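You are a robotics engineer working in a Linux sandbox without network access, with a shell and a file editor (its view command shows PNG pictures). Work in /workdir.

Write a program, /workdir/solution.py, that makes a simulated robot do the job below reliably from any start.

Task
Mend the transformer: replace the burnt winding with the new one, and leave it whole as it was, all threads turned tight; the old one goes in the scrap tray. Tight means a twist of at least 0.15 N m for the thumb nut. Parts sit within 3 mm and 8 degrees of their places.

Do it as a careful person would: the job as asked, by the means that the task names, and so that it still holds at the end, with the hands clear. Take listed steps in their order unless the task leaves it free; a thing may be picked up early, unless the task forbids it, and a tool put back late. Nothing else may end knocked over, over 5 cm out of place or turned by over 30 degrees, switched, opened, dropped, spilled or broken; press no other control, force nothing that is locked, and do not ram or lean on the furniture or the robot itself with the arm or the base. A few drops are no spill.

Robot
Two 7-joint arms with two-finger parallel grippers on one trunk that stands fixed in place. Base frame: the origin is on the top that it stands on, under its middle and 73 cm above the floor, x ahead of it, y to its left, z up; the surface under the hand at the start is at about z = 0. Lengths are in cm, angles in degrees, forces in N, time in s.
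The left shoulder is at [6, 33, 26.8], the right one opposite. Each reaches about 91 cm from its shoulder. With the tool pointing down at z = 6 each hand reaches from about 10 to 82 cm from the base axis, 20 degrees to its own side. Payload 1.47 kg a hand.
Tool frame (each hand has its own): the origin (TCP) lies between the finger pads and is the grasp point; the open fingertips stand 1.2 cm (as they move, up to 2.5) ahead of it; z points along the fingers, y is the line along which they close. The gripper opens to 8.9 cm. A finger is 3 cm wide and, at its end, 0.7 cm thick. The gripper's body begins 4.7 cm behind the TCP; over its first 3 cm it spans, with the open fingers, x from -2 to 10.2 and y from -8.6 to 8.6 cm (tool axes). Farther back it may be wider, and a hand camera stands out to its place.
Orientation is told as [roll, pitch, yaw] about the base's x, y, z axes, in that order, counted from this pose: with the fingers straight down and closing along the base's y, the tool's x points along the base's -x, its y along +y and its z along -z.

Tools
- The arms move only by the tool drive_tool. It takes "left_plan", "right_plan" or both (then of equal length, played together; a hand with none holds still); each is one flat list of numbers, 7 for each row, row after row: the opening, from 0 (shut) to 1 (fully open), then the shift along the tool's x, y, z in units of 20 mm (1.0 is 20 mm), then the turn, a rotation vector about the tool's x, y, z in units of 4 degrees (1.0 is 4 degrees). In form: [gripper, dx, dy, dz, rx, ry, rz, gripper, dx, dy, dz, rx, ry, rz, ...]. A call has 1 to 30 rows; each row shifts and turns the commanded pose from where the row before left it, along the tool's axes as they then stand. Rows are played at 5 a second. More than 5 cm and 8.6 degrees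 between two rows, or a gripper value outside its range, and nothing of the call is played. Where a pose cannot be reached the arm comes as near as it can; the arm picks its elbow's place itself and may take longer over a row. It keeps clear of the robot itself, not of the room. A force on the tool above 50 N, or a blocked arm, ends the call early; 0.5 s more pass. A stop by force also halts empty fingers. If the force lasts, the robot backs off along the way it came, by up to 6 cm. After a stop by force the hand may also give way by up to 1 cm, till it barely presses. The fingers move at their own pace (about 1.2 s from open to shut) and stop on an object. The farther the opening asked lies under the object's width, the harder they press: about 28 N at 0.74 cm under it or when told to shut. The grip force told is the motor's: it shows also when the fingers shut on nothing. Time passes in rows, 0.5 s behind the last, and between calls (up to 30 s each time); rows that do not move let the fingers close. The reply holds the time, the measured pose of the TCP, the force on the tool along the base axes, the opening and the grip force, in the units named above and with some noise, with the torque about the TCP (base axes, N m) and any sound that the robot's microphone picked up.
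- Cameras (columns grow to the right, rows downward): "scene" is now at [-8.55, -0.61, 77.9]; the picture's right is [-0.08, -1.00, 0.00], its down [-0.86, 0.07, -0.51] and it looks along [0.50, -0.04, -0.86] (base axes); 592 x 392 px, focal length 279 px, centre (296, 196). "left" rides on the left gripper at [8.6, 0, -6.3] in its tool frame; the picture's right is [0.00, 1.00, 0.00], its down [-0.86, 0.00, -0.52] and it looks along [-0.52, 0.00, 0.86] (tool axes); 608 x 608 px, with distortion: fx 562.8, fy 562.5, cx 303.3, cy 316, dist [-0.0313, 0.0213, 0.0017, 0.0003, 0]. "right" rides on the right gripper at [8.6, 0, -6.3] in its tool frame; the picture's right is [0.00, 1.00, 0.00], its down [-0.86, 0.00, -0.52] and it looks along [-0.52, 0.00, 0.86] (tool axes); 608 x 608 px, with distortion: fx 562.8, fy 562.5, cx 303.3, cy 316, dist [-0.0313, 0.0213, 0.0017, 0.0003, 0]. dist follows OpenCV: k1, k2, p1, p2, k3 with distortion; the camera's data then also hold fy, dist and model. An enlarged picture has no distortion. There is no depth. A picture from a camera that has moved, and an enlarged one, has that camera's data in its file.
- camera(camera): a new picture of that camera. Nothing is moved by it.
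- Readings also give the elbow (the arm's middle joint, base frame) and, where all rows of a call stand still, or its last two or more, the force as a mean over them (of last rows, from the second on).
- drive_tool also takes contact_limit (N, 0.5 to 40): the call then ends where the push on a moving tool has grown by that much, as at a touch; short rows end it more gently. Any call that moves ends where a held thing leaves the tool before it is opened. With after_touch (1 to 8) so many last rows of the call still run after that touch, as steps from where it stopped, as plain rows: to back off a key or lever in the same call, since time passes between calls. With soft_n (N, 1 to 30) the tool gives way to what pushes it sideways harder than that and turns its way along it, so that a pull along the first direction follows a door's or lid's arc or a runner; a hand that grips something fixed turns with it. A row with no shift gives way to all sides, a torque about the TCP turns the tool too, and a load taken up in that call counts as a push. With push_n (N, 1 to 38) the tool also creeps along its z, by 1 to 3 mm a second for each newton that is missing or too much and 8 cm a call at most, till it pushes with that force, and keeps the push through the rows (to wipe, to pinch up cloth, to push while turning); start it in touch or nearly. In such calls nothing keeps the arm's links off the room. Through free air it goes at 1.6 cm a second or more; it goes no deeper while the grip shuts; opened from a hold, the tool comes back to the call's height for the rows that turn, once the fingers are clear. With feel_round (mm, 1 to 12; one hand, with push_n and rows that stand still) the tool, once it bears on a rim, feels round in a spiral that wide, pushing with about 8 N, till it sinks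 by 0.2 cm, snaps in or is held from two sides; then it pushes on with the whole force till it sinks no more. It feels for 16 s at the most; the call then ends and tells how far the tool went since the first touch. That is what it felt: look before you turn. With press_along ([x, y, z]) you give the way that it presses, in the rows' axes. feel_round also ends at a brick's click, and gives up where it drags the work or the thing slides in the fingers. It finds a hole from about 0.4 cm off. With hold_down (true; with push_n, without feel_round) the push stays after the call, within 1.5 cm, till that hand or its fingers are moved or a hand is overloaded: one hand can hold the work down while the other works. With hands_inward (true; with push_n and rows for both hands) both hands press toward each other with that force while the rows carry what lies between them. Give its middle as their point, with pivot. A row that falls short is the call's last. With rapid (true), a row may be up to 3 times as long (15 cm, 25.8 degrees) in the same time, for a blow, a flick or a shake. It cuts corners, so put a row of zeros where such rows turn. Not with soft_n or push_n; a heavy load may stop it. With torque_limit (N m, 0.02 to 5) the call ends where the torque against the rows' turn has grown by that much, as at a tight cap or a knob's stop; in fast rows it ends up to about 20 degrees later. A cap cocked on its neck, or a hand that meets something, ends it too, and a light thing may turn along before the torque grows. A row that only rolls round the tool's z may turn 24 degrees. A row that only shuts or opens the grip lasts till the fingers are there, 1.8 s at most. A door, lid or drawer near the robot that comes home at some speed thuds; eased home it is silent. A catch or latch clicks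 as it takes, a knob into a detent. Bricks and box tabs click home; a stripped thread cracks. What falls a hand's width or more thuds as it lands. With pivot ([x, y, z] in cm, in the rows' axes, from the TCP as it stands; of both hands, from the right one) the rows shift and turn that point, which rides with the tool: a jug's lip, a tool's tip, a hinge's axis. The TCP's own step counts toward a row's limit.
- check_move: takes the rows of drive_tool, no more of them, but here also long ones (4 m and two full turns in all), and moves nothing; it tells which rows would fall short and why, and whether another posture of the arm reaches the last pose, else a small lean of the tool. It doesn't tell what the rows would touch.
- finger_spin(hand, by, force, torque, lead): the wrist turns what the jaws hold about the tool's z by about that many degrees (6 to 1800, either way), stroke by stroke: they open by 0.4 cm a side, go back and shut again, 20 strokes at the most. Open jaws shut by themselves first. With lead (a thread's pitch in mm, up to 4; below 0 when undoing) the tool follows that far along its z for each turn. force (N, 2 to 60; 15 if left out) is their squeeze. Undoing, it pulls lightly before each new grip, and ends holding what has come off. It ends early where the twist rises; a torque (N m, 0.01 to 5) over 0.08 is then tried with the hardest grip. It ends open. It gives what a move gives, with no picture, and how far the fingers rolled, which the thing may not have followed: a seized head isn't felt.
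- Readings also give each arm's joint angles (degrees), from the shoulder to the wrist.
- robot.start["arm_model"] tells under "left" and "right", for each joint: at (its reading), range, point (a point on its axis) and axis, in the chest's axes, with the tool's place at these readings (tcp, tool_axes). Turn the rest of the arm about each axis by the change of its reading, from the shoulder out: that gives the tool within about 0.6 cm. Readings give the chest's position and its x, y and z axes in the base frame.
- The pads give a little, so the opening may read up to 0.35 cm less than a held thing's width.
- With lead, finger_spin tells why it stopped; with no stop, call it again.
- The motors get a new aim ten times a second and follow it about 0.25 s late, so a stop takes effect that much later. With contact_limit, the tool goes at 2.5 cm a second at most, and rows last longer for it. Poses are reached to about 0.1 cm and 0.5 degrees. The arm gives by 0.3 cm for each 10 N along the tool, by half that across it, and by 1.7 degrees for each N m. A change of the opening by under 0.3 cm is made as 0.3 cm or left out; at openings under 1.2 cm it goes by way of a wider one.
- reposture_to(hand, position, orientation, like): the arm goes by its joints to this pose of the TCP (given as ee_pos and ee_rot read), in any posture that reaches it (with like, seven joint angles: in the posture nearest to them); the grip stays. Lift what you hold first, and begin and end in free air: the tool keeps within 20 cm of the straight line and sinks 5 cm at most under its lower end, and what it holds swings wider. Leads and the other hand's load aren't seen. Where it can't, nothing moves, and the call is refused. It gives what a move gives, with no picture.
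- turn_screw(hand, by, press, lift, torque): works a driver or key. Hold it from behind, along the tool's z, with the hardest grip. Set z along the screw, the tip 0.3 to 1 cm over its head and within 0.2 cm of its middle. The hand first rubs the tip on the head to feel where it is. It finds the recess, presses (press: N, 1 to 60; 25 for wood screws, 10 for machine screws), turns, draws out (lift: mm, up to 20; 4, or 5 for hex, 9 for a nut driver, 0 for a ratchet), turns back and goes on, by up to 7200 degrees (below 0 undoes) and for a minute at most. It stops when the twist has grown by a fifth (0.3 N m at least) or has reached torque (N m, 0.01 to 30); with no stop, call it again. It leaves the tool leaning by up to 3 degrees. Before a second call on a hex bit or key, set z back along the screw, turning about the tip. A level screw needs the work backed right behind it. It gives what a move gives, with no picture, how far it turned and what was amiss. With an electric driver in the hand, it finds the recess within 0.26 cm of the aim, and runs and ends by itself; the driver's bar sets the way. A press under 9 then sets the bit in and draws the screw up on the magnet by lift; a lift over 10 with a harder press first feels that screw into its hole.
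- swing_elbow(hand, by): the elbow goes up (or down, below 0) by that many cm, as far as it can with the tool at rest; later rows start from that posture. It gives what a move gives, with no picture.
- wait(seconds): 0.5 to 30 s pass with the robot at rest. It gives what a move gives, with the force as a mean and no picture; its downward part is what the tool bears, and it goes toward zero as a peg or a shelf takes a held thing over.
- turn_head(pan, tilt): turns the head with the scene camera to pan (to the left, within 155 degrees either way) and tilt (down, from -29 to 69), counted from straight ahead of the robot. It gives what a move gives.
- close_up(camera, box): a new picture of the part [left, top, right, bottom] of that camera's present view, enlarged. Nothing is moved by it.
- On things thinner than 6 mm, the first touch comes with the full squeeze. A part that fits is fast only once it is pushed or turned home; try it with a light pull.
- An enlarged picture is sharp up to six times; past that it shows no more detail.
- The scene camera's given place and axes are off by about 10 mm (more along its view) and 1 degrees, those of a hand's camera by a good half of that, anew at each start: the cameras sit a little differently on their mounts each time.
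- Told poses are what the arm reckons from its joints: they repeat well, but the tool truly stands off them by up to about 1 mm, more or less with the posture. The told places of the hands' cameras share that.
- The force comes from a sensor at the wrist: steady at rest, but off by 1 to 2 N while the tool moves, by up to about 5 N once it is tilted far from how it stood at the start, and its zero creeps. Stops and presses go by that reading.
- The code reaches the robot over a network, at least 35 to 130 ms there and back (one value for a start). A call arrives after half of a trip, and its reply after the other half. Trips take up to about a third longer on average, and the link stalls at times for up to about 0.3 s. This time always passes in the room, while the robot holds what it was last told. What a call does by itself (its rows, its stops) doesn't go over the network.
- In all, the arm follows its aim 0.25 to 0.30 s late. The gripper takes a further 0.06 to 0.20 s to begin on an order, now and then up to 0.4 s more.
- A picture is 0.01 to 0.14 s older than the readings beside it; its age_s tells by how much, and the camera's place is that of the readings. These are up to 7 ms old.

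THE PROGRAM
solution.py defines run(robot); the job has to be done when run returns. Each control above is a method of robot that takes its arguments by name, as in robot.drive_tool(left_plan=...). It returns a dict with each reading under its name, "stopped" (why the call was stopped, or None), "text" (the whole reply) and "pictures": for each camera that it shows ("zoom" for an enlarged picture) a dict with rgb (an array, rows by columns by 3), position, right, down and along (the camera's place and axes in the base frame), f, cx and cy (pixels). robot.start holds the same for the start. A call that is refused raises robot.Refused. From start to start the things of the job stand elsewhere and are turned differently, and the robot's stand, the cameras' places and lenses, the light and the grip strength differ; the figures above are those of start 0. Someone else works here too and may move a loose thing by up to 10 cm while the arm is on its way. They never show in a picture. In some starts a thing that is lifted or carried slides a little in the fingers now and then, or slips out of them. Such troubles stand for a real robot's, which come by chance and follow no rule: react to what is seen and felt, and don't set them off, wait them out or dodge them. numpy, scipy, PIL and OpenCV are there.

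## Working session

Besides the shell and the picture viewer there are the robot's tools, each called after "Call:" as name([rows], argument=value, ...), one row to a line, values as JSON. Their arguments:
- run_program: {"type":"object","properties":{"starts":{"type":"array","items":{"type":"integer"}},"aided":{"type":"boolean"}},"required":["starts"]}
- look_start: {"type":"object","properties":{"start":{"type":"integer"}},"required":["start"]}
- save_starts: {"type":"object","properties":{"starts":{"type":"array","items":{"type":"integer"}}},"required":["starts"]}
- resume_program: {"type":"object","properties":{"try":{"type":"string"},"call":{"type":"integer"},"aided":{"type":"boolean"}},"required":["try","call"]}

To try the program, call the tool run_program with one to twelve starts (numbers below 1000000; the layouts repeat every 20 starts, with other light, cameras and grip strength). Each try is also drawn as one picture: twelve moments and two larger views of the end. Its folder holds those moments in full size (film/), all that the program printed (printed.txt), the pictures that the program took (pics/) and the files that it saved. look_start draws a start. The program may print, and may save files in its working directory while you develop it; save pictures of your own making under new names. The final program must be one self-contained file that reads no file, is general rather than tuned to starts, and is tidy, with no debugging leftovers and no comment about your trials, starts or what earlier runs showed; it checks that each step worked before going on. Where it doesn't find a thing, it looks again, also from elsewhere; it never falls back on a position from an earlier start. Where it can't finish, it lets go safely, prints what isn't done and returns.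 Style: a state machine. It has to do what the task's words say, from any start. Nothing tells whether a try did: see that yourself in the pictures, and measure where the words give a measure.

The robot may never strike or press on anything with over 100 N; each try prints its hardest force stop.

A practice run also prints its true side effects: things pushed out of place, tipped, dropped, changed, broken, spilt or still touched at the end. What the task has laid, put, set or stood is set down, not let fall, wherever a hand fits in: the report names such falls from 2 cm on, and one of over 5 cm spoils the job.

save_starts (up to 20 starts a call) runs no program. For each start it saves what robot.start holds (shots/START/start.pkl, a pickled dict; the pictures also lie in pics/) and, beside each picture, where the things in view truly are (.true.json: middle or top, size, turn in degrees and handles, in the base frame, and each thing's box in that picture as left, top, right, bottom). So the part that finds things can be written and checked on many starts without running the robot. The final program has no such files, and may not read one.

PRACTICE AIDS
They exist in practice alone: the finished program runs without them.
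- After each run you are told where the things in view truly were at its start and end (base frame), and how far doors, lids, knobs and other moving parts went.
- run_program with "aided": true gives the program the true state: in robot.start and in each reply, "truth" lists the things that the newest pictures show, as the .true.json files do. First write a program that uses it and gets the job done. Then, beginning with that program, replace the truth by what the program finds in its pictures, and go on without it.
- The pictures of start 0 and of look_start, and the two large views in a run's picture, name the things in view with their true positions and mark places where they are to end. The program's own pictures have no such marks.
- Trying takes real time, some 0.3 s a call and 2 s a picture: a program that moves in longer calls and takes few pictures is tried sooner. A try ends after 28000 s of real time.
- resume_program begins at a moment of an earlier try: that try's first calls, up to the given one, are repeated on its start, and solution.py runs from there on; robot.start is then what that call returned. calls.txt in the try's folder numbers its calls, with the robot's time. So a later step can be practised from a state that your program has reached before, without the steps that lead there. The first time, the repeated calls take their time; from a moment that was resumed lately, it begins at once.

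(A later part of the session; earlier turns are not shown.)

View /tmp/z.png

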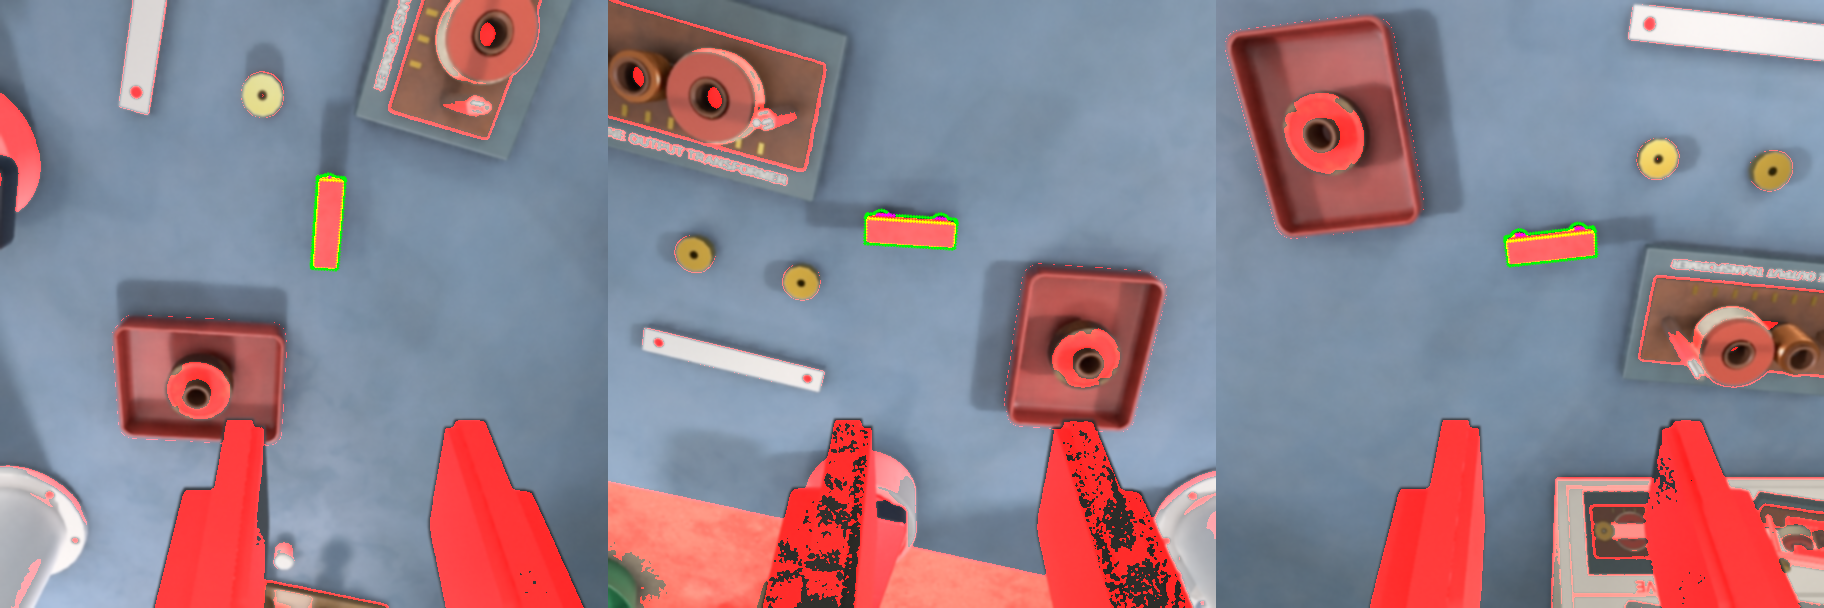

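```bash
cd /workdir && cat dev/build.sh && cat dev/src/a_head.py dev/src/b_shapes.py
```

```text
#!/bin/bash
cd /workdir
cat dev/src/*.py > solution.py
if [ "$1" = dev ]; then (echo; cat dev/spy.py dev/hooks.py $2) >> solution.py; fi
python3 -c "import ast;ast.parse(open('solution.py').read())" && python3 -c "import solution" && wc -l solution.py; rm -rf __pycache__
"""Mend the line output transformer: swap its burnt winding for the new one.

Lengths are in cm and angles in degrees; poses are 4 x 4 matrices in the base frame.
"""
import math
from collections import Counter
from dataclasses import dataclass, field
from enum import Enum, auto
from itertools import islice

import cv2
import numpy as np
from scipy import ndimage
from scipy.optimize import least_squares
from scipy.spatial import cKDTree
from scipy.spatial.transform import Rotation


class Setback(Exception):
    """A step did not work; the state machine looks again and retries."""


class NoWay(Setback):
    """The hand has no room or no reach for a step, as far as is known."""


# ---------------------------------------------------------------- geometry

def wrap(angle, period=360.0):
    return (angle + period / 2) % period - period / 2


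def shift(x=0.0, y=0.0, z=0.0):
    pose = np.eye(4)
    pose[:3, 3] = x, y, z
    return pose


def turn(x=0.0, y=0.0, z=0.0):
    pose = np.eye(4)
    pose[:3, :3] = Rotation.from_euler("xyz", [x, y, z], degrees=True).as_matrix()
    return pose


def motion(step):
    """The pose for a shift and a rotation vector."""
    pose = shift(*step[:3])
    pose[:3, :3] = Rotation.from_rotvec(step[3:], degrees=True).as_matrix()
    return pose


def step_of(pose):
    return np.r_[pose[:3, 3], Rotation.from_matrix(pose[:3, :3]).as_rotvec(degrees=True)]


def inv(pose):
    return np.linalg.inv(pose)


def carry(pose, points):
    return np.asarray(points, float) @ pose[:3, :3].T + pose[:3, 3]


def heading(pose):
    return math.degrees(math.atan2(pose[1, 0], pose[0, 0]))


def lean(pose):
    return math.degrees(math.acos(np.clip(pose[2, 2], -1, 1)))


def gap(a, b):
    return float(np.linalg.norm(a[:3, 3] - b[:3, 3]))


def level(pose):
    return shift(*pose[:2, 3]) @ turn(z=heading(pose))


def raised(pose, height):
    return shift(z=height) @ pose


def turned(pose, angle, point):
    """The pose turned about the upright through the point."""
    return shift(*point) @ turn(z=angle) @ shift(*-point) @ pose


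def tool_pose(position, yaw, tilt=0.0):
    """Fingers down, turned by yaw, then tilted about the line along which they close."""
    return shift(*position) @ turn(z=yaw) @ turn(y=180 + tilt)


def tool_angles(pose):
    yaw = math.degrees(math.atan2(-pose[0, 1], pose[1, 1]))
    local = (turn(z=-yaw) @ pose)[:3, 2]
    return yaw, math.degrees(math.atan2(-local[0], -local[2]))


def fingertip(opening):
    """How far the fingertips stand ahead of the TCP; they swing on 5.5 cm links."""
    return math.sqrt(5.5 ** 2 - (opening / 2 - 0.9) ** 2) - 3.0


# ---------------------------------------------------------------- shapes

def disc(radius, x=0.0, y=0.0, corners=32, phase=0.0):
    angles = np.radians(phase + 360 * np.arange(corners) / corners)
    return np.c_[x + radius * np.cos(angles), y + radius * np.sin(angles)]


def oblong(length, width, x=0.0, y=0.0, radius=0.0):
    corners = np.array([[1, 1], [-1, 1], [-1, -1], [1, -1]]) * [length / 2 - radius, width / 2 - radius]
    if not radius:
        return corners + [x, y]
    return np.vstack([disc(radius, x + cx, y + cy, 16, 90 * k)[:5] for k, (cx, cy) in enumerate(corners)])


def along_outline(outline, spacing):
    """Evenly spaced points on an outline, with its direction there."""
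    sides = np.roll(outline, -1, 0) - outline
    lengths = np.linalg.norm(sides, axis=1)
    ends = np.cumsum(lengths)
    count = max(16, round(ends[-1] / spacing))
    places = (np.arange(count) + 0.5) * ends[-1] / count
    side = np.searchsorted(ends, places)
    directions = sides[side] / lengths[side, None]
    return outline[side] + directions * (places - ends[side] + lengths[side])[:, None], directions


def bounding_lines(outline):
    sides = np.roll(outline, -1, 0) - outline
    normals = np.c_[sides[:, 1], -sides[:, 0]] / np.linalg.norm(sides, axis=1)[:, None]
    return normals, np.sum(normals * outline, 1)


def passage(normals, offsets, origin, rays):
    """Where each ray enters and leaves a convex region, in shares of its length."""
    rates = rays @ normals.T
    rates[np.abs(rates) < 1e-9] = 1e-9
    shares = (offsets - normals @ origin) / rates
    return np.where(rates < 0, shares, -np.inf).max(1), np.where(rates > 0, shares, np.inf).min(1)


class Prism:
    """A convex outline drawn up from low to high, less its holes; marks are lines on its ends."""

    def __init__(self, outline, low, high, colour=None, holes=(), marks=(), weight=1.0):
        self.outline, self.low, self.high = outline, low, high
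        self.colour, self.holes, self.marks, self.weight = colour, holes, marks, weight
        self.walls = bounding_lines(outline)
        self.hole_walls = [bounding_lines(hole) for hole in holes]
        rims = [along_outline(line, 0.2) for line in (outline, *holes, *marks)]
        self.rim = np.vstack([np.c_[p, np.full(len(p), z)] for p, _ in rims for z in (high, low)])
        self.rim_direction = np.vstack([np.c_[d, np.zeros(len(d))] for _, d in rims for _ in (0, 1)])
        self.corners = np.vstack([np.c_[outline, np.full(len(outline), z)] for z in (low, high)])

    def edges(self, eye):
        """Points and directions of the rims and of the upright edges that show from eye."""
        normals, offsets = self.walls
        facing = normals @ eye[:2] > offsets
        shown = facing != np.roll(facing, 1) if len(facing) > 6 else facing | np.roll(facing, 1)
        heights = np.arange(self.low + 0.1, self.high, 0.2)
        upright = np.array([[*corner, z] for corner in self.outline[shown] for z in heights]).reshape(-1, 3)
        return (np.vstack([self.rim, upright]),
                np.vstack([self.rim_direction, np.tile([0, 0, 1], (len(upright), 1))]))

    def skin(self, spacing):
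        """Points spread over the outside."""
        ring, _ = along_outline(self.outline, spacing)
        ring = np.vstack([ring, self.outline]) if len(self.outline) <= 6 else ring
        heights = np.linspace(self.low, self.high, 2 + int((self.high - self.low) / spacing))
        low, high = self.outline.min(0), self.outline.max(0)
        grid = np.mgrid[low[0] + spacing / 2:high[0]:spacing, low[1] + spacing / 2:high[1]:spacing]
        ends = np.c_[grid.reshape(2, -1).T, np.full(grid[0].size, (self.low + self.high) / 2)]
        ends = ends[self.distance(ends) < 0, :2]
        return np.vstack([np.c_[ring, np.full(len(ring), z)] for z in heights]
                         + [np.c_[ends, np.full(len(ends), z)] for z in (self.low, self.high)])

    def hit(self, eye, rays, margin):
        """The share of each ray at which it meets the prism (grown by margin), or infinity."""
        slab = np.array([[1.0], [-1.0]]), np.array([self.high, -self.low]) + margin
        enter, leave = passage(*slab, eye[2:], rays[:, 2:])
        side_in, side_out = passage(self.walls[0], self.walls[1] + margin, eye[:2], rays[:, :2])
        enter, leave = np.maximum(enter, side_in), np.minimum(leave, side_out)
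        for normals, offsets in self.hole_walls:
            hole_in, hole_out = passage(normals, offsets - margin, eye[:2], rays[:, :2])
            enter = np.where((hole_in <= enter) & (enter < hole_out), hole_out, enter)
        return np.where((enter < leave) & (leave > 0), enter, np.inf)

    def distance(self, points):
        """How far the points are outside; below zero within."""
        side = (points[:, :2] @ self.walls[0].T - self.walls[1]).max(1)
        for normals, offsets in self.hole_walls:
            side = np.maximum(side, (offsets - points[:, :2] @ normals.T).min(1))
        return np.maximum(side, np.maximum(points[:, 2] - self.high, self.low - points[:, 2]))

    def moved(self, offset, weight):
        outline, *lines = (line + offset[:2] for line in (self.outline, *self.holes, *self.marks))
        return Prism(outline, self.low + offset[2], self.high + offset[2], self.colour,
                     lines[:len(self.holes)], lines[len(self.holes):], self.weight * weight)


@dataclass(eq=False)
class Body:
    shape: list
    pose: np.ndarray

    def distance(self, points):
        local = carry(inv(self.pose), points)
        return np.min([prism.distance(local) for prism in self.shape], 0)

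    def skin(self, spacing):
        return carry(self.pose, np.vstack([prism.skin(spacing) for prism in self.shape]))

    def corners(self):
        return carry(self.pose, np.vstack([prism.corners for prism in self.shape]))


def finger_shape(opening):
    """Both fingers in the tool's frame."""
    tip = fingertip(opening)
    return [Prism(oblong(3.0, thickness, 0, side * (opening + thickness) / 2), -5.0, tip - back)
            for side in (1, -1) for thickness, back in ((0.72, 0.0), (1.3, 1.4), (2.8, 4.2))]


def gripper_shape(opening):
    """Fingers, links, camera and body, each with the room that it passes through on its way down."""
    return [*(Prism(prism.outline, -60.0, prism.high) for prism in finger_shape(opening)),
            Prism(oblong(4.0, max(11.0, opening + 8.4)), -60.0, -4.7),
            Prism(oblong(8.2, 4.4, 6.1), -60.0, -4.7),
            Prism(disc(4.2, corners=8), -60.0, -7.7)]


# ---------------------------------------------------------------- the things of the job

@dataclass
class Kind:
    """A sort of thing, with its origin under its middle. The first prism is the one that tells it."""
    shape: list
    period: float = 0.0     # the turn after which it looks the same, 0 if round
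    width: float = 0.0      # between the fingers
    hold: float = 0.0       # the fingertips' height above its foot
    rim: float = 0.0        # how far above its seat it meets what it goes onto
    falls: tuple = ()       # the turns about its x by which it may lie over


def winding_kind(colour):
    return Kind([Prism(disc(2.6), 0.9, 2.5, colour, [disc(1.03)], [disc(2.2)]),
                 Prism(disc(1.03), 0.0, 3.4, "brown", [disc(0.8)], weight=0.6)],
                width=5.2, hold=0.9, rim=1.55, falls=(45, 90))


STUD, LEG, STUD_TOP = 6.0, 2.2, 10.6
FRAME = Kind([Prism(oblong(15.0, 6.8), 1.55, 2.0, "brown"),
              Prism(oblong(16.95, 10.85), 0.0, 1.55, weight=0.3),
              Prism(oblong(6.15, 1.75), 2.0, 3.4, "grey", weight=0.3),
              Prism(disc(1.4, -LEG), 3.75, 6.45, "brown", [disc(1.03, -LEG)]),
              Prism(disc(1.03, -LEG), 3.4, 6.8, "brown", [disc(0.78, -LEG)]),
              *[Prism(disc(0.7, x), 3.4, 4.95, "grey", weight=0.5) for x in (LEG, -LEG)],
              *[Prism(disc(0.555, x, corners=6, phase=30), 2.0, 8.6) for x in (STUD, -STUD)],
              *[Prism(disc(0.3, x), 8.6, STUD_TOP - 0.05) for x in (STUD, -STUD)]], period=360)
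TRAY = Kind([Prism(oblong(9.6, 12.6, radius=0.8), 0.0, 0.4, "red", weight=0.0),
             Prism(oblong(10.0, 13.0, radius=1.0), 0.0, 2.5, "red", [oblong(9.4, 12.4, radius=0.7)])], period=180)
NUT = Kind([Prism(disc(1.272), 0.4, 1.4, "brass", [disc(0.305)]),
            Prism(disc(0.6), 0.0, 0.4, "brass", [disc(0.305)], weight=0.5)],
           width=2.55, hold=0.3, rim=1.0, falls=(30, 90, 180))
BAR = Kind([Prism(oblong(14.4, 2.0), 0.0, 1.0, "silver", [disc(0.385, STUD), disc(0.385, -STUD)])],
           period=180, width=2.0, hold=0.15, rim=2.0, falls=(90,))
CORE = Kind([Prism(oblong(6.15, 1.76), 2.22, 3.55, "grey"),
             *[Prism(disc(0.69, x), 0.0, 2.22, "grey") for x in (LEG, -LEG)]],
            period=180, width=1.8, hold=2.3, rim=1.8, falls=(90, 180))
COLLAR = Kind([Prism(disc(2.405), 0.0, 0.8, "red", [disc(1.16)])], width=4.8, hold=0.15, rim=0.9)
BURNT_WINDING, NEW_WINDING = winding_kind("sooty"), winding_kind("cream")
```

```bash
cd /workdir && cat dev/src/c_sight.py dev/src/d_hand.py
```

```text
# ---------------------------------------------------------------- pictures

DIRECTIONS = 12
FAINT_EDGE = 0.006
FEWEST_POINTS = 25
# The least and the most warmth, greenness and lightness of each colour, counted from the bench's.
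COLOURS = {
    "bench": ((-0.09, -0.03, -1.3), (0.09, 0.03, 0.7)),
    "brown": ((0.7, -0.18, -9.0), (1.9, 0.14, 0.15)),
    "red": ((0.55, -9.0, -9.0), (9.0, -0.15, 9.0)),
    "brass": ((0.7, 0.12, -9.0), (9.0, 9.0, 9.0)),
    "cream": ((0.35, 0.005, -0.9), (1.1, 0.22, 9.0)),
    "silver": ((0.15, -0.06, -0.9), (0.55, 0.04, 9.0)),
    "grey": ((0.17, -0.09, -1.8), (0.7, 0.02, 0.15)),
    "sooty": ((0.3, -0.2, -9.0), (1.3, 0.05, -0.1)),
}
GLINTING = ("brass", "cream", "silver")


def sample(image, pixels):
    grid = np.asarray(pixels, np.float32).reshape(len(pixels), -1, 2)
    values = cv2.remap(image, grid[..., 0], grid[..., 1], cv2.INTER_LINEAR)
    return values.reshape(np.shape(pixels)[:-1] + image.shape[2:])


def commonest_tint(views):
    tints = np.vstack([view.tint[::6, ::6].reshape(-1, 3) for view in views])
    tint = np.median(tints, 0)
    for radius in (0.2, 0.1, 0.05):
        apart = np.linalg.norm(tints[:, :2] - tint[:2], axis=1)
        tint = np.median(tints[apart <= max(radius, apart.min())], 0)
    return tint


@dataclass
class Mount:
    """How the hand camera truly sits, relative to its told place, and how it sees the bench."""
    pose: np.ndarray = field(default_factory=lambda: np.eye(4))
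    bench: np.ndarray = field(default_factory=lambda: np.zeros(3))


class View:
    """A picture from the hand camera, freed of distortion, with the tool's pose at the time."""

    def __init__(self, picture, tool, opening, mount):
        self.lens = np.array([[picture["f"], 0, picture["cx"]],
                              [0, picture.get("fy", picture["f"]), picture["cy"]], [0, 0, 1]])
        rgb = cv2.undistort(np.asarray(picture["rgb"]), self.lens, np.asarray(picture.get("dist", [0.0] * 5)))
        self.rgb = cv2.GaussianBlur(rgb.astype(np.float32) / 255, (0, 0), 0.9)
        self.size = np.array(rgb.shape[1::-1])
        self.told = shift(*picture["position"])
        self.told[:3, :3] = Rotation.from_matrix(np.c_[picture["right"], picture["down"], picture["along"]]).as_matrix()
        self.tool, self.mount, self.slack = tool, mount, Mount()
        self.fingers = Body(finger_shape(opening), tool)
        tone = np.sqrt(self.rgb + 0.02)
        grey = tone.mean(2, keepdims=True)
        tone = grey + 2.0 * (tone - grey)
        self.slopes = [cv2.Sobel(tone, -1, *order, scale=1 / 8) for order in ((1, 0), (0, 1))]
        red, green, blue = np.moveaxis(np.log(self.rgb + 0.03), 2, 0)
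        self.tint = np.dstack([red - blue, green - (red + blue) / 2, (red + green + blue) / 3])
        self.edge_maps = {}

    @property
    def camera(self):
        return self.told @ self.mount.pose @ self.slack.pose

    def project(self, points):
        local = carry(inv(self.camera), points)
        return local[..., :2] / np.maximum(local[..., 2:], 1e-3) * np.diag(self.lens)[:2] + self.lens[:2, 2]

    def rays(self, pixels):
        flat = (np.asarray(pixels, float) - self.lens[:2, 2]) / np.diag(self.lens)[:2]
        return np.concatenate([flat, np.ones_like(flat[..., :1])], -1) @ self.camera[:3, :3].T

    def at_height(self, pixels, height):
        eye, rays = self.camera[:3, 3], self.rays(pixels)
        return eye + rays * (height - eye[2]) / np.minimum(rays[..., 2:], -0.05)

    def scale(self, point):
        """Pixels to the cm at that point."""
        return self.lens[0, 0] / np.linalg.norm(point - self.camera[:3, 3])

    def within(self, pixels, border=6):
        return ((pixels > border) & (pixels < self.size - 1 - border)).all(-1)

    def shows(self, points, bodies, margin=-0.02):
        """Which points are in the picture and hidden neither by the bodies nor by the fingers."""
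        shown = self.within(self.project(points))
        for body, grown in [(self.fingers, 0.08)] + [(body, margin) for body in bodies]:
            back = inv(body.pose)
            eye = carry(back, self.camera[:3, 3])
            rays = carry(back, points) - eye
            for prism in body.shape:
                shown[shown] = prism.hit(eye, rays[shown], grown) > 1
        return shown

    def mask(self, colour):
        low, high = (np.add(bound, self.mount.bench) for bound in COLOURS[colour])
        mask = ((self.tint > low) & (self.tint < high)).all(2)
        return (mask | (self.rgb.min(2) > 0.92) if colour in GLINTING else mask).astype(np.float32)

    def spots(self, prism, count):
        """The points over the bench where the picture holds most of the prism's colour."""
        middle = self.at_height(self.size / 2, prism.high)
        span = np.ptp(prism.outline, axis=0).min() * self.scale(middle)
        density = ndimage.gaussian_filter(self.mask(prism.colour)[::3, ::3], span / 7)
        peaks = np.argwhere((density == ndimage.maximum_filter(density, max(3, int(span / 3)))) & (density > 0.1))
        peaks = peaks[np.argsort(-density[tuple(peaks.T)])[:count]]
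        return self.at_height(3.0 * peaks[:, ::-1], prism.high)

    def likeness(self, body, others):
        """The share of the body's visible faces that has the colour it should."""
        corners = np.clip(self.project(body.corners()), 0, self.size)
        low, high = corners.min(0), corners.max(0)
        pixels = np.mgrid[low[0]:high[0]:40j, low[1]:high[1]:40j].reshape(2, -1).T
        back = inv(body.pose)
        eye, rays = carry(back, self.camera[:3, 3]), self.rays(pixels) @ back[:3, :3].T
        depths = np.array([prism.hit(eye, rays, -0.08) for prism in body.shape])
        met = np.isfinite(depths.min(0))
        met[met] = self.shows(carry(body.pose, eye + rays[met] * depths.min(0)[met, None]), others, 0.1)
        colours = np.array([prism.colour or "" for prism in body.shape])[depths.argmin(0)]
        matches = [sample(self.mask(colour), pixels[met & (colours == colour)])
                   for colour in set(colours[met]) - {""}]
        return float(np.concatenate(matches).mean()) if matches else 0.0

    def strength(self, pixels, normals):
        """How steeply the colour changes along the normals."""
        across, down = (sample(slope, pixels) for slope in self.slopes)
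        nx, ny = normals[..., :1], normals[..., 1:]
        steep = np.linalg.norm(across * nx + down * ny, axis=-1)
        return np.maximum(steep - 0.7 * np.linalg.norm(down * nx - across * ny, axis=-1), 0)

    def edge_map(self, slop):
        """For each direction, how clearly an edge runs that way within slop pixels of a pixel."""
        if slop not in self.edge_maps:
            across, down = self.slopes
            xx, xy, yy = (across ** 2).sum(2), (across * down).sum(2), (down ** 2).sum(2)
            power = np.hypot(xx - yy, 2 * xy)
            clear = power / (power + (2 * FAINT_EDGE) ** 2)
            direction = np.arctan2(2 * xy, xx - yy)
            around = cv2.getStructuringElement(cv2.MORPH_ELLIPSE, (2 * slop + 1,) * 2)
            maps = [clear * np.maximum(np.cos(direction - 2 * math.pi * k / DIRECTIONS), 0) ** 6
                    for k in range(DIRECTIONS)]
            self.edge_maps[slop] = np.array([cv2.blur(cv2.dilate(one, around), (slop + 1,) * 2) for one in maps])
        return self.edge_maps[slop]


class Trace:
    """The edges of a body that a view should show, and where it does show them."""

    def __init__(self, body, view, others):
        self.body, self.view = body, view
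        eye = carry(inv(body.pose), view.camera[:3, 3])
        edges = [(*prism.edges(eye), prism.weight) for prism in body.shape if prism.weight]
        points, directions = (np.vstack([edge[k] for edge in edges]) for k in (0, 1))
        weights = np.concatenate([np.full(len(edge[0]), edge[2]) for edge in edges])
        shown = view.shows(carry(body.pose, points), [body, *others])
        self.points, self.directions, self.weights = points[shown], directions[shown], weights[shown]

    def __len__(self):
        return len(self.points)

    def pixels(self):
        start = self.view.project(carry(self.body.pose, self.points))
        run = self.view.project(carry(self.body.pose, self.points + 0.01 * self.directions)) - start
        return start, run[:, ::-1] * [1, -1] / np.maximum(np.linalg.norm(run, axis=1), 1e-6)[:, None]

    def search(self, spread):
        """For each point, the distance in pixels to the likeliest edge nearby, and its clearness."""
        pixels, normals = self.pixels()
        steps = np.arange(-math.ceil(2 * spread) - 2, math.ceil(2 * spread) + 3.0)
        line = pixels[:, None] + steps[:, None] * normals[:, None]
        beside = normals[:, None, ::-1] * [1.5, -1.5]
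        profile = np.mean([self.view.strength(line + k * beside, normals[:, None]) for k in (-1, 0, 1)], 0)
        before, here, after = profile[:, :-2], profile[:, 1:-1], profile[:, 2:]
        offsets = steps[1:-1] + np.clip(0.5 * (after - before) / (2 * here - before - after + 1e-9), -0.5, 0.5)
        clear = (here >= before) * (here > after) * here ** 2 / (here ** 2 + FAINT_EDGE ** 2)
        merit = clear * np.exp(-0.5 * (offsets / spread) ** 2)
        best = np.arange(len(merit)), merit.argmax(1)
        return offsets[best], merit[best] * self.weights

    def gradients(self):
        """How the edge points move, in pixels along their normals, with the body and with the camera."""
        _, normals = self.pixels()
        relative = inv(self.view.camera) @ self.body.pose
        local = carry(relative, self.points)
        scaled = normals * self.view.lens[0, 0] / local[:, 2:]
        by_camera = np.c_[scaled, -np.sum(scaled * local[:, :2], 1) / local[:, 2]]
        by_body = by_camera @ relative[:3, :3]
        return (np.c_[by_body, np.radians(np.cross(self.points, by_body))],
                -np.c_[by_camera, np.radians(np.cross(local, by_camera))])

    def best_shift(self, reach, slop=2):
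        """The shift in pixels, within reach, that lays the trace best on edges, and its score."""
        pixels, normals = (part[::1 + len(self) // 250] for part in self.pixels())
        weights = self.weights[::1 + len(self) // 250]
        bins = np.round(np.arctan2(normals[:, 1], normals[:, 0]) * DIRECTIONS / math.pi).astype(int) % DIRECTIONS
        steps = slop * np.arange(-math.ceil(reach / slop), math.ceil(reach / slop) + 1)
        columns, rows = (np.clip(np.round(pixels[:, k, None]).astype(int) + steps, 0, self.view.size[k] - 1)
                         for k in (0, 1))
        found = self.view.edge_map(slop)[bins[:, None, None], rows[:, :, None], columns[:, None, :]]
        scores = np.tensordot(weights / weights.sum(), found, 1)
        row, column = np.unravel_index(scores.argmax(), scores.shape)
        return np.array([steps[column], steps[row]]), float(scores[row, column])

    def support(self):
        return float(self.search(1.5)[1].sum() / self.weights.sum()) if len(self) else 0.0


def adjust(traces, freedom, spreads=(4, 3, 2, 1.5, 1.2, 1.0)):
    """Move bodies and mounts until the traces lie on the pictures' edges.

    freedom lists (body or mount, how far it may plausibly be off in six directions, the axes of these).
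    """
    slots = {id(item): slice(6 * k, 6 * k + 6) for k, (item, _, _) in enumerate(freedom)}
    stiffness = np.zeros((6 * len(freedom),) * 2)
    for item, leeway, axes in freedom:
        local = inv(axes) @ item.pose
        to_axes = np.kron(np.eye(2), local[:3, :3])
        to_axes[:3, 3:] = np.radians(np.cross(local[:3, 3], local[:3, :3].T).T)
        stiffness[slots[id(item)], slots[id(item)]] = to_axes.T / np.maximum(leeway, 1e-3) ** 2 @ to_axes
    moved = np.zeros(len(stiffness))
    for spread in spreads:
        matrix, pull = stiffness.copy(), -stiffness @ moved
        for trace in filter(len, traces):
            offsets, merit = trace.search(spread)
            by_body, by_camera = trace.gradients()
            rates = np.zeros((len(trace), len(moved)))
            for item, part in ((trace.body, by_body), (trace.view.mount, by_camera), (trace.view.slack, by_camera)):
                if id(item) in slots:
                    rates[:, slots[id(item)]] = part
            weighted = rates.T * merit * 0.15
            matrix += weighted @ rates
            pull += weighted @ offsets
        step = np.linalg.solve(matrix, pull)
        moved += step
        for item, _, _ in freedom:
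            item.pose = item.pose @ motion(step[slots[id(item)]])


def rating(body, view, others):
    """How well the picture bears the body out, in edges and in colour, from 0 to 1."""
    trace = Trace(body, view, others)
    if len(trace) < FEWEST_POINTS:
        return 0.0
    return trace.support() * min(1.0, view.likeness(body, others) / 0.6)


def snap(shape, guesses, reach, view, others):
    """The guessed pose, shifted level by up to reach, whose edges suit the picture best."""
    best, best_score = guesses[0], 0.0
    for guess in guesses:
        trace = Trace(Body(shape, guess), view, others)
        if len(trace) < FEWEST_POINTS:
            continue
        middle = carry(guess, trace.points.mean(0))
        pixel_reach = reach * view.scale(middle)
        offset, score = trace.best_shift(pixel_reach, 2 if pixel_reach < 40 else 4)
        score *= len(trace) / (len(trace) + FEWEST_POINTS)
        if score > best_score:
            best = shift(*(view.at_height(view.project(middle) + offset, middle[2]) - middle)) @ guess
            best_score = score
    return best


def fit(shape, guesses, reach, view, others, leeway, axes=None):
    """The pose near one of the guesses at which the picture shows the shape, and its rating."""
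    body = Body(shape, snap(shape, guesses, reach, view, others) if reach else guesses[0])
    for spreads in ((6, 4, 3, 2), (2, 1.5, 1.2, 1.0)):
        adjust([Trace(body, view, others)], [(body, leeway, shift(*body.pose[:3, 3]) if axes is None else axes)],
               spreads)
    return body.pose, rating(body, view, others)


# ---------------------------------------------------------------- the arm

FULL_OPENING = 8.9
WRIST_RANGE = 140.0
NEAREST_REACH = 20.0
HIGH = 36.0


class Hand:
    """One arm. It keeps track of the commanded pose, which the rows build on."""

    def __init__(self, robot, side):
        self.robot, self.side, self.reading = robot, side, robot.start
        self.mirror = 1 if side == "right" else -1
        self.shoulder = np.array([6.0, -33.0 * self.mirror, 26.8])
        self.aim, self.opening = self.pose, self.width

    def read(self, name):
        return self.reading[f"{self.side}_{name}"]

    @property
    def pose(self):
        return shift(*self.read("ee_pos")) @ turn(*self.read("ee_rot")) @ turn(y=180)

    @property
    def width(self):
        return self.read("grip_width")

    def azimuth(self, point):
        return math.degrees(math.atan2(point[1] - self.shoulder[1], point[0] - self.shoulder[0]))

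    def wrist(self, point, yaw):
        """The wrist angle that this yaw takes at this place; also the yaw for a wrist angle."""
        return wrap(self.azimuth(point) - yaw + 180)

    def wrist_at(self, pose):
        return self.wrist(pose[:3, 3], tool_angles(pose)[0])

    def radius(self, point):
        return float(np.linalg.norm(point[:2] - self.shoulder[:2]))

    def rows(self, poses):
        plan, last = [], self.aim
        for pose in poses:
            step = step_of(inv(last) @ pose)
            plan += [min(1.0, self.opening / FULL_OPENING), *(step[:3] / 2), *(step[3:] / 4)]
            last = pose
        return {f"{self.side}_plan": [float(number) for number in plan]}

    def straight(self, start, goal, stride=4.0):
        step = step_of(inv(start) @ goal)
        count = max(1, math.ceil(np.linalg.norm(step[:3]) / stride),
                    math.ceil(np.linalg.norm(step[3:]) / 8))
        return [start @ motion(step * (k + 1) / count) for k in range(count)]

    def route(self, start, goal):
        """Poses on the way to goal that keep off the shoulder and the wrist within its range."""
        ends = [np.r_[pose[:3, 3], self.wrist_at(pose), tool_angles(pose)[1]] for pose in (start, goal)]
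        nearest = min(NEAREST_REACH, *map(self.radius, ends))
        poses, last = [], start
        for share in np.linspace(0, 1, 121)[1:]:
            *point, wrist, tilt = ends[0] + share * (ends[1] - ends[0])
            out = np.array(point[:2]) - self.shoulder[:2]
            point[:2] = self.shoulder[:2] + out * max(1.0, nearest / np.linalg.norm(out))
            pose = tool_pose(point, self.wrist(point, wrist), tilt)
            step = step_of(inv(last) @ pose)
            if np.linalg.norm(step[:3]) > 3.4 or np.linalg.norm(step[3:]) > 5.8:
                poses.append(last := pose)
        return poses + self.straight(last, goal)

    def reaches(self, poses):
        if len(poses) > 30:
            poses = [poses[round(k)] for k in np.linspace(0, len(poses) - 1, 30)]
        return "every row is in reach" in self.robot.check_move(**self.rows(poses))["text"]

    def play(self, poses, free=True, **limits):
        """Follow the poses; tells whether the move ran to its end."""
        for first in range(0, len(poses), 30):
            part = poses[first:first + 30]
            path = [self.aim] + part
            self.reading = self.robot.drive_tool(**self.rows(part), **limits)
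            self.aim = part[-1]
            if "the measured one" in self.reading["text"]:
                self.aim = self.pose
                return False
            if self.reading["stopped"]:
                along = [p for a, b in zip(path, path[1:]) for p in [a] + self.straight(a, b, 0.04)]
                self.aim = min(along, key=lambda pose: np.linalg.norm(
                    step_of(inv(pose) @ self.pose) * [1, 1, 1, 0.1, 0.1, 0.1]))
                return False
            if "out of reach" in self.reading["text"]:
                self.aim = self.pose
                raise Setback("the arm fell short")
            if "push_n" in limits:
                self.aim = shift(*(self.pose - self.aim)[:3, 3]) @ self.aim
            elif free:
                self.aim = self.aim @ motion(0.5 * step_of(inv(self.aim) @ self.pose))
        return True

    def line(self, goal, stride=4.0, rest=0, **limits):
        return self.play(self.straight(self.aim, goal, stride) + [goal] * rest, **limits)

    def rise(self, height, **limits):
        return self.line(raised(self.aim, height), **limits)

    def roll(self, angle, stride=24.0, **limits):
        count = math.ceil(abs(angle) / stride)
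        return self.play([self.aim @ turn(z=angle * (k + 1) / count) for k in range(count)], **limits)

    def grip(self, opening):
        self.opening = opening
        self.play([self.aim], free=False)

    def draw_in(self):
        """Up and in, so that the arm has room to change its posture."""
        self.rise(max(0.0, HIGH + 1 - self.aim[2, 3]))
        inward = (self.shoulder - self.aim[:3, 3]) * max(0.0, 1 - 30 / self.radius(self.aim[:3, 3]))
        self.line(shift(*inward[:2]) @ self.aim)

    def reposture(self, goal, swivel=0.0):
        """Go to goal with the elbow up and the wrist unwound; swivel turns the shoulder under it."""
        like = [self.mirror * self.azimuth(goal[:3, 3]) - swivel, 0.0, swivel, 95.0, 0.0, 90.0,
                self.mirror * self.wrist_at(goal)]
        angles = Rotation.from_matrix((goal @ turn(y=180))[:3, :3]).as_euler("xyz", degrees=True)
        self.reading = self.robot.reposture_to(hand=self.side, position=goal[:3, 3].tolist(),
                                               orientation=angles.tolist(), like=like)
        self.aim = self.pose
        if gap(self.aim, goal) > 2:
            raise Setback(f"the {self.side} arm was held up")
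```

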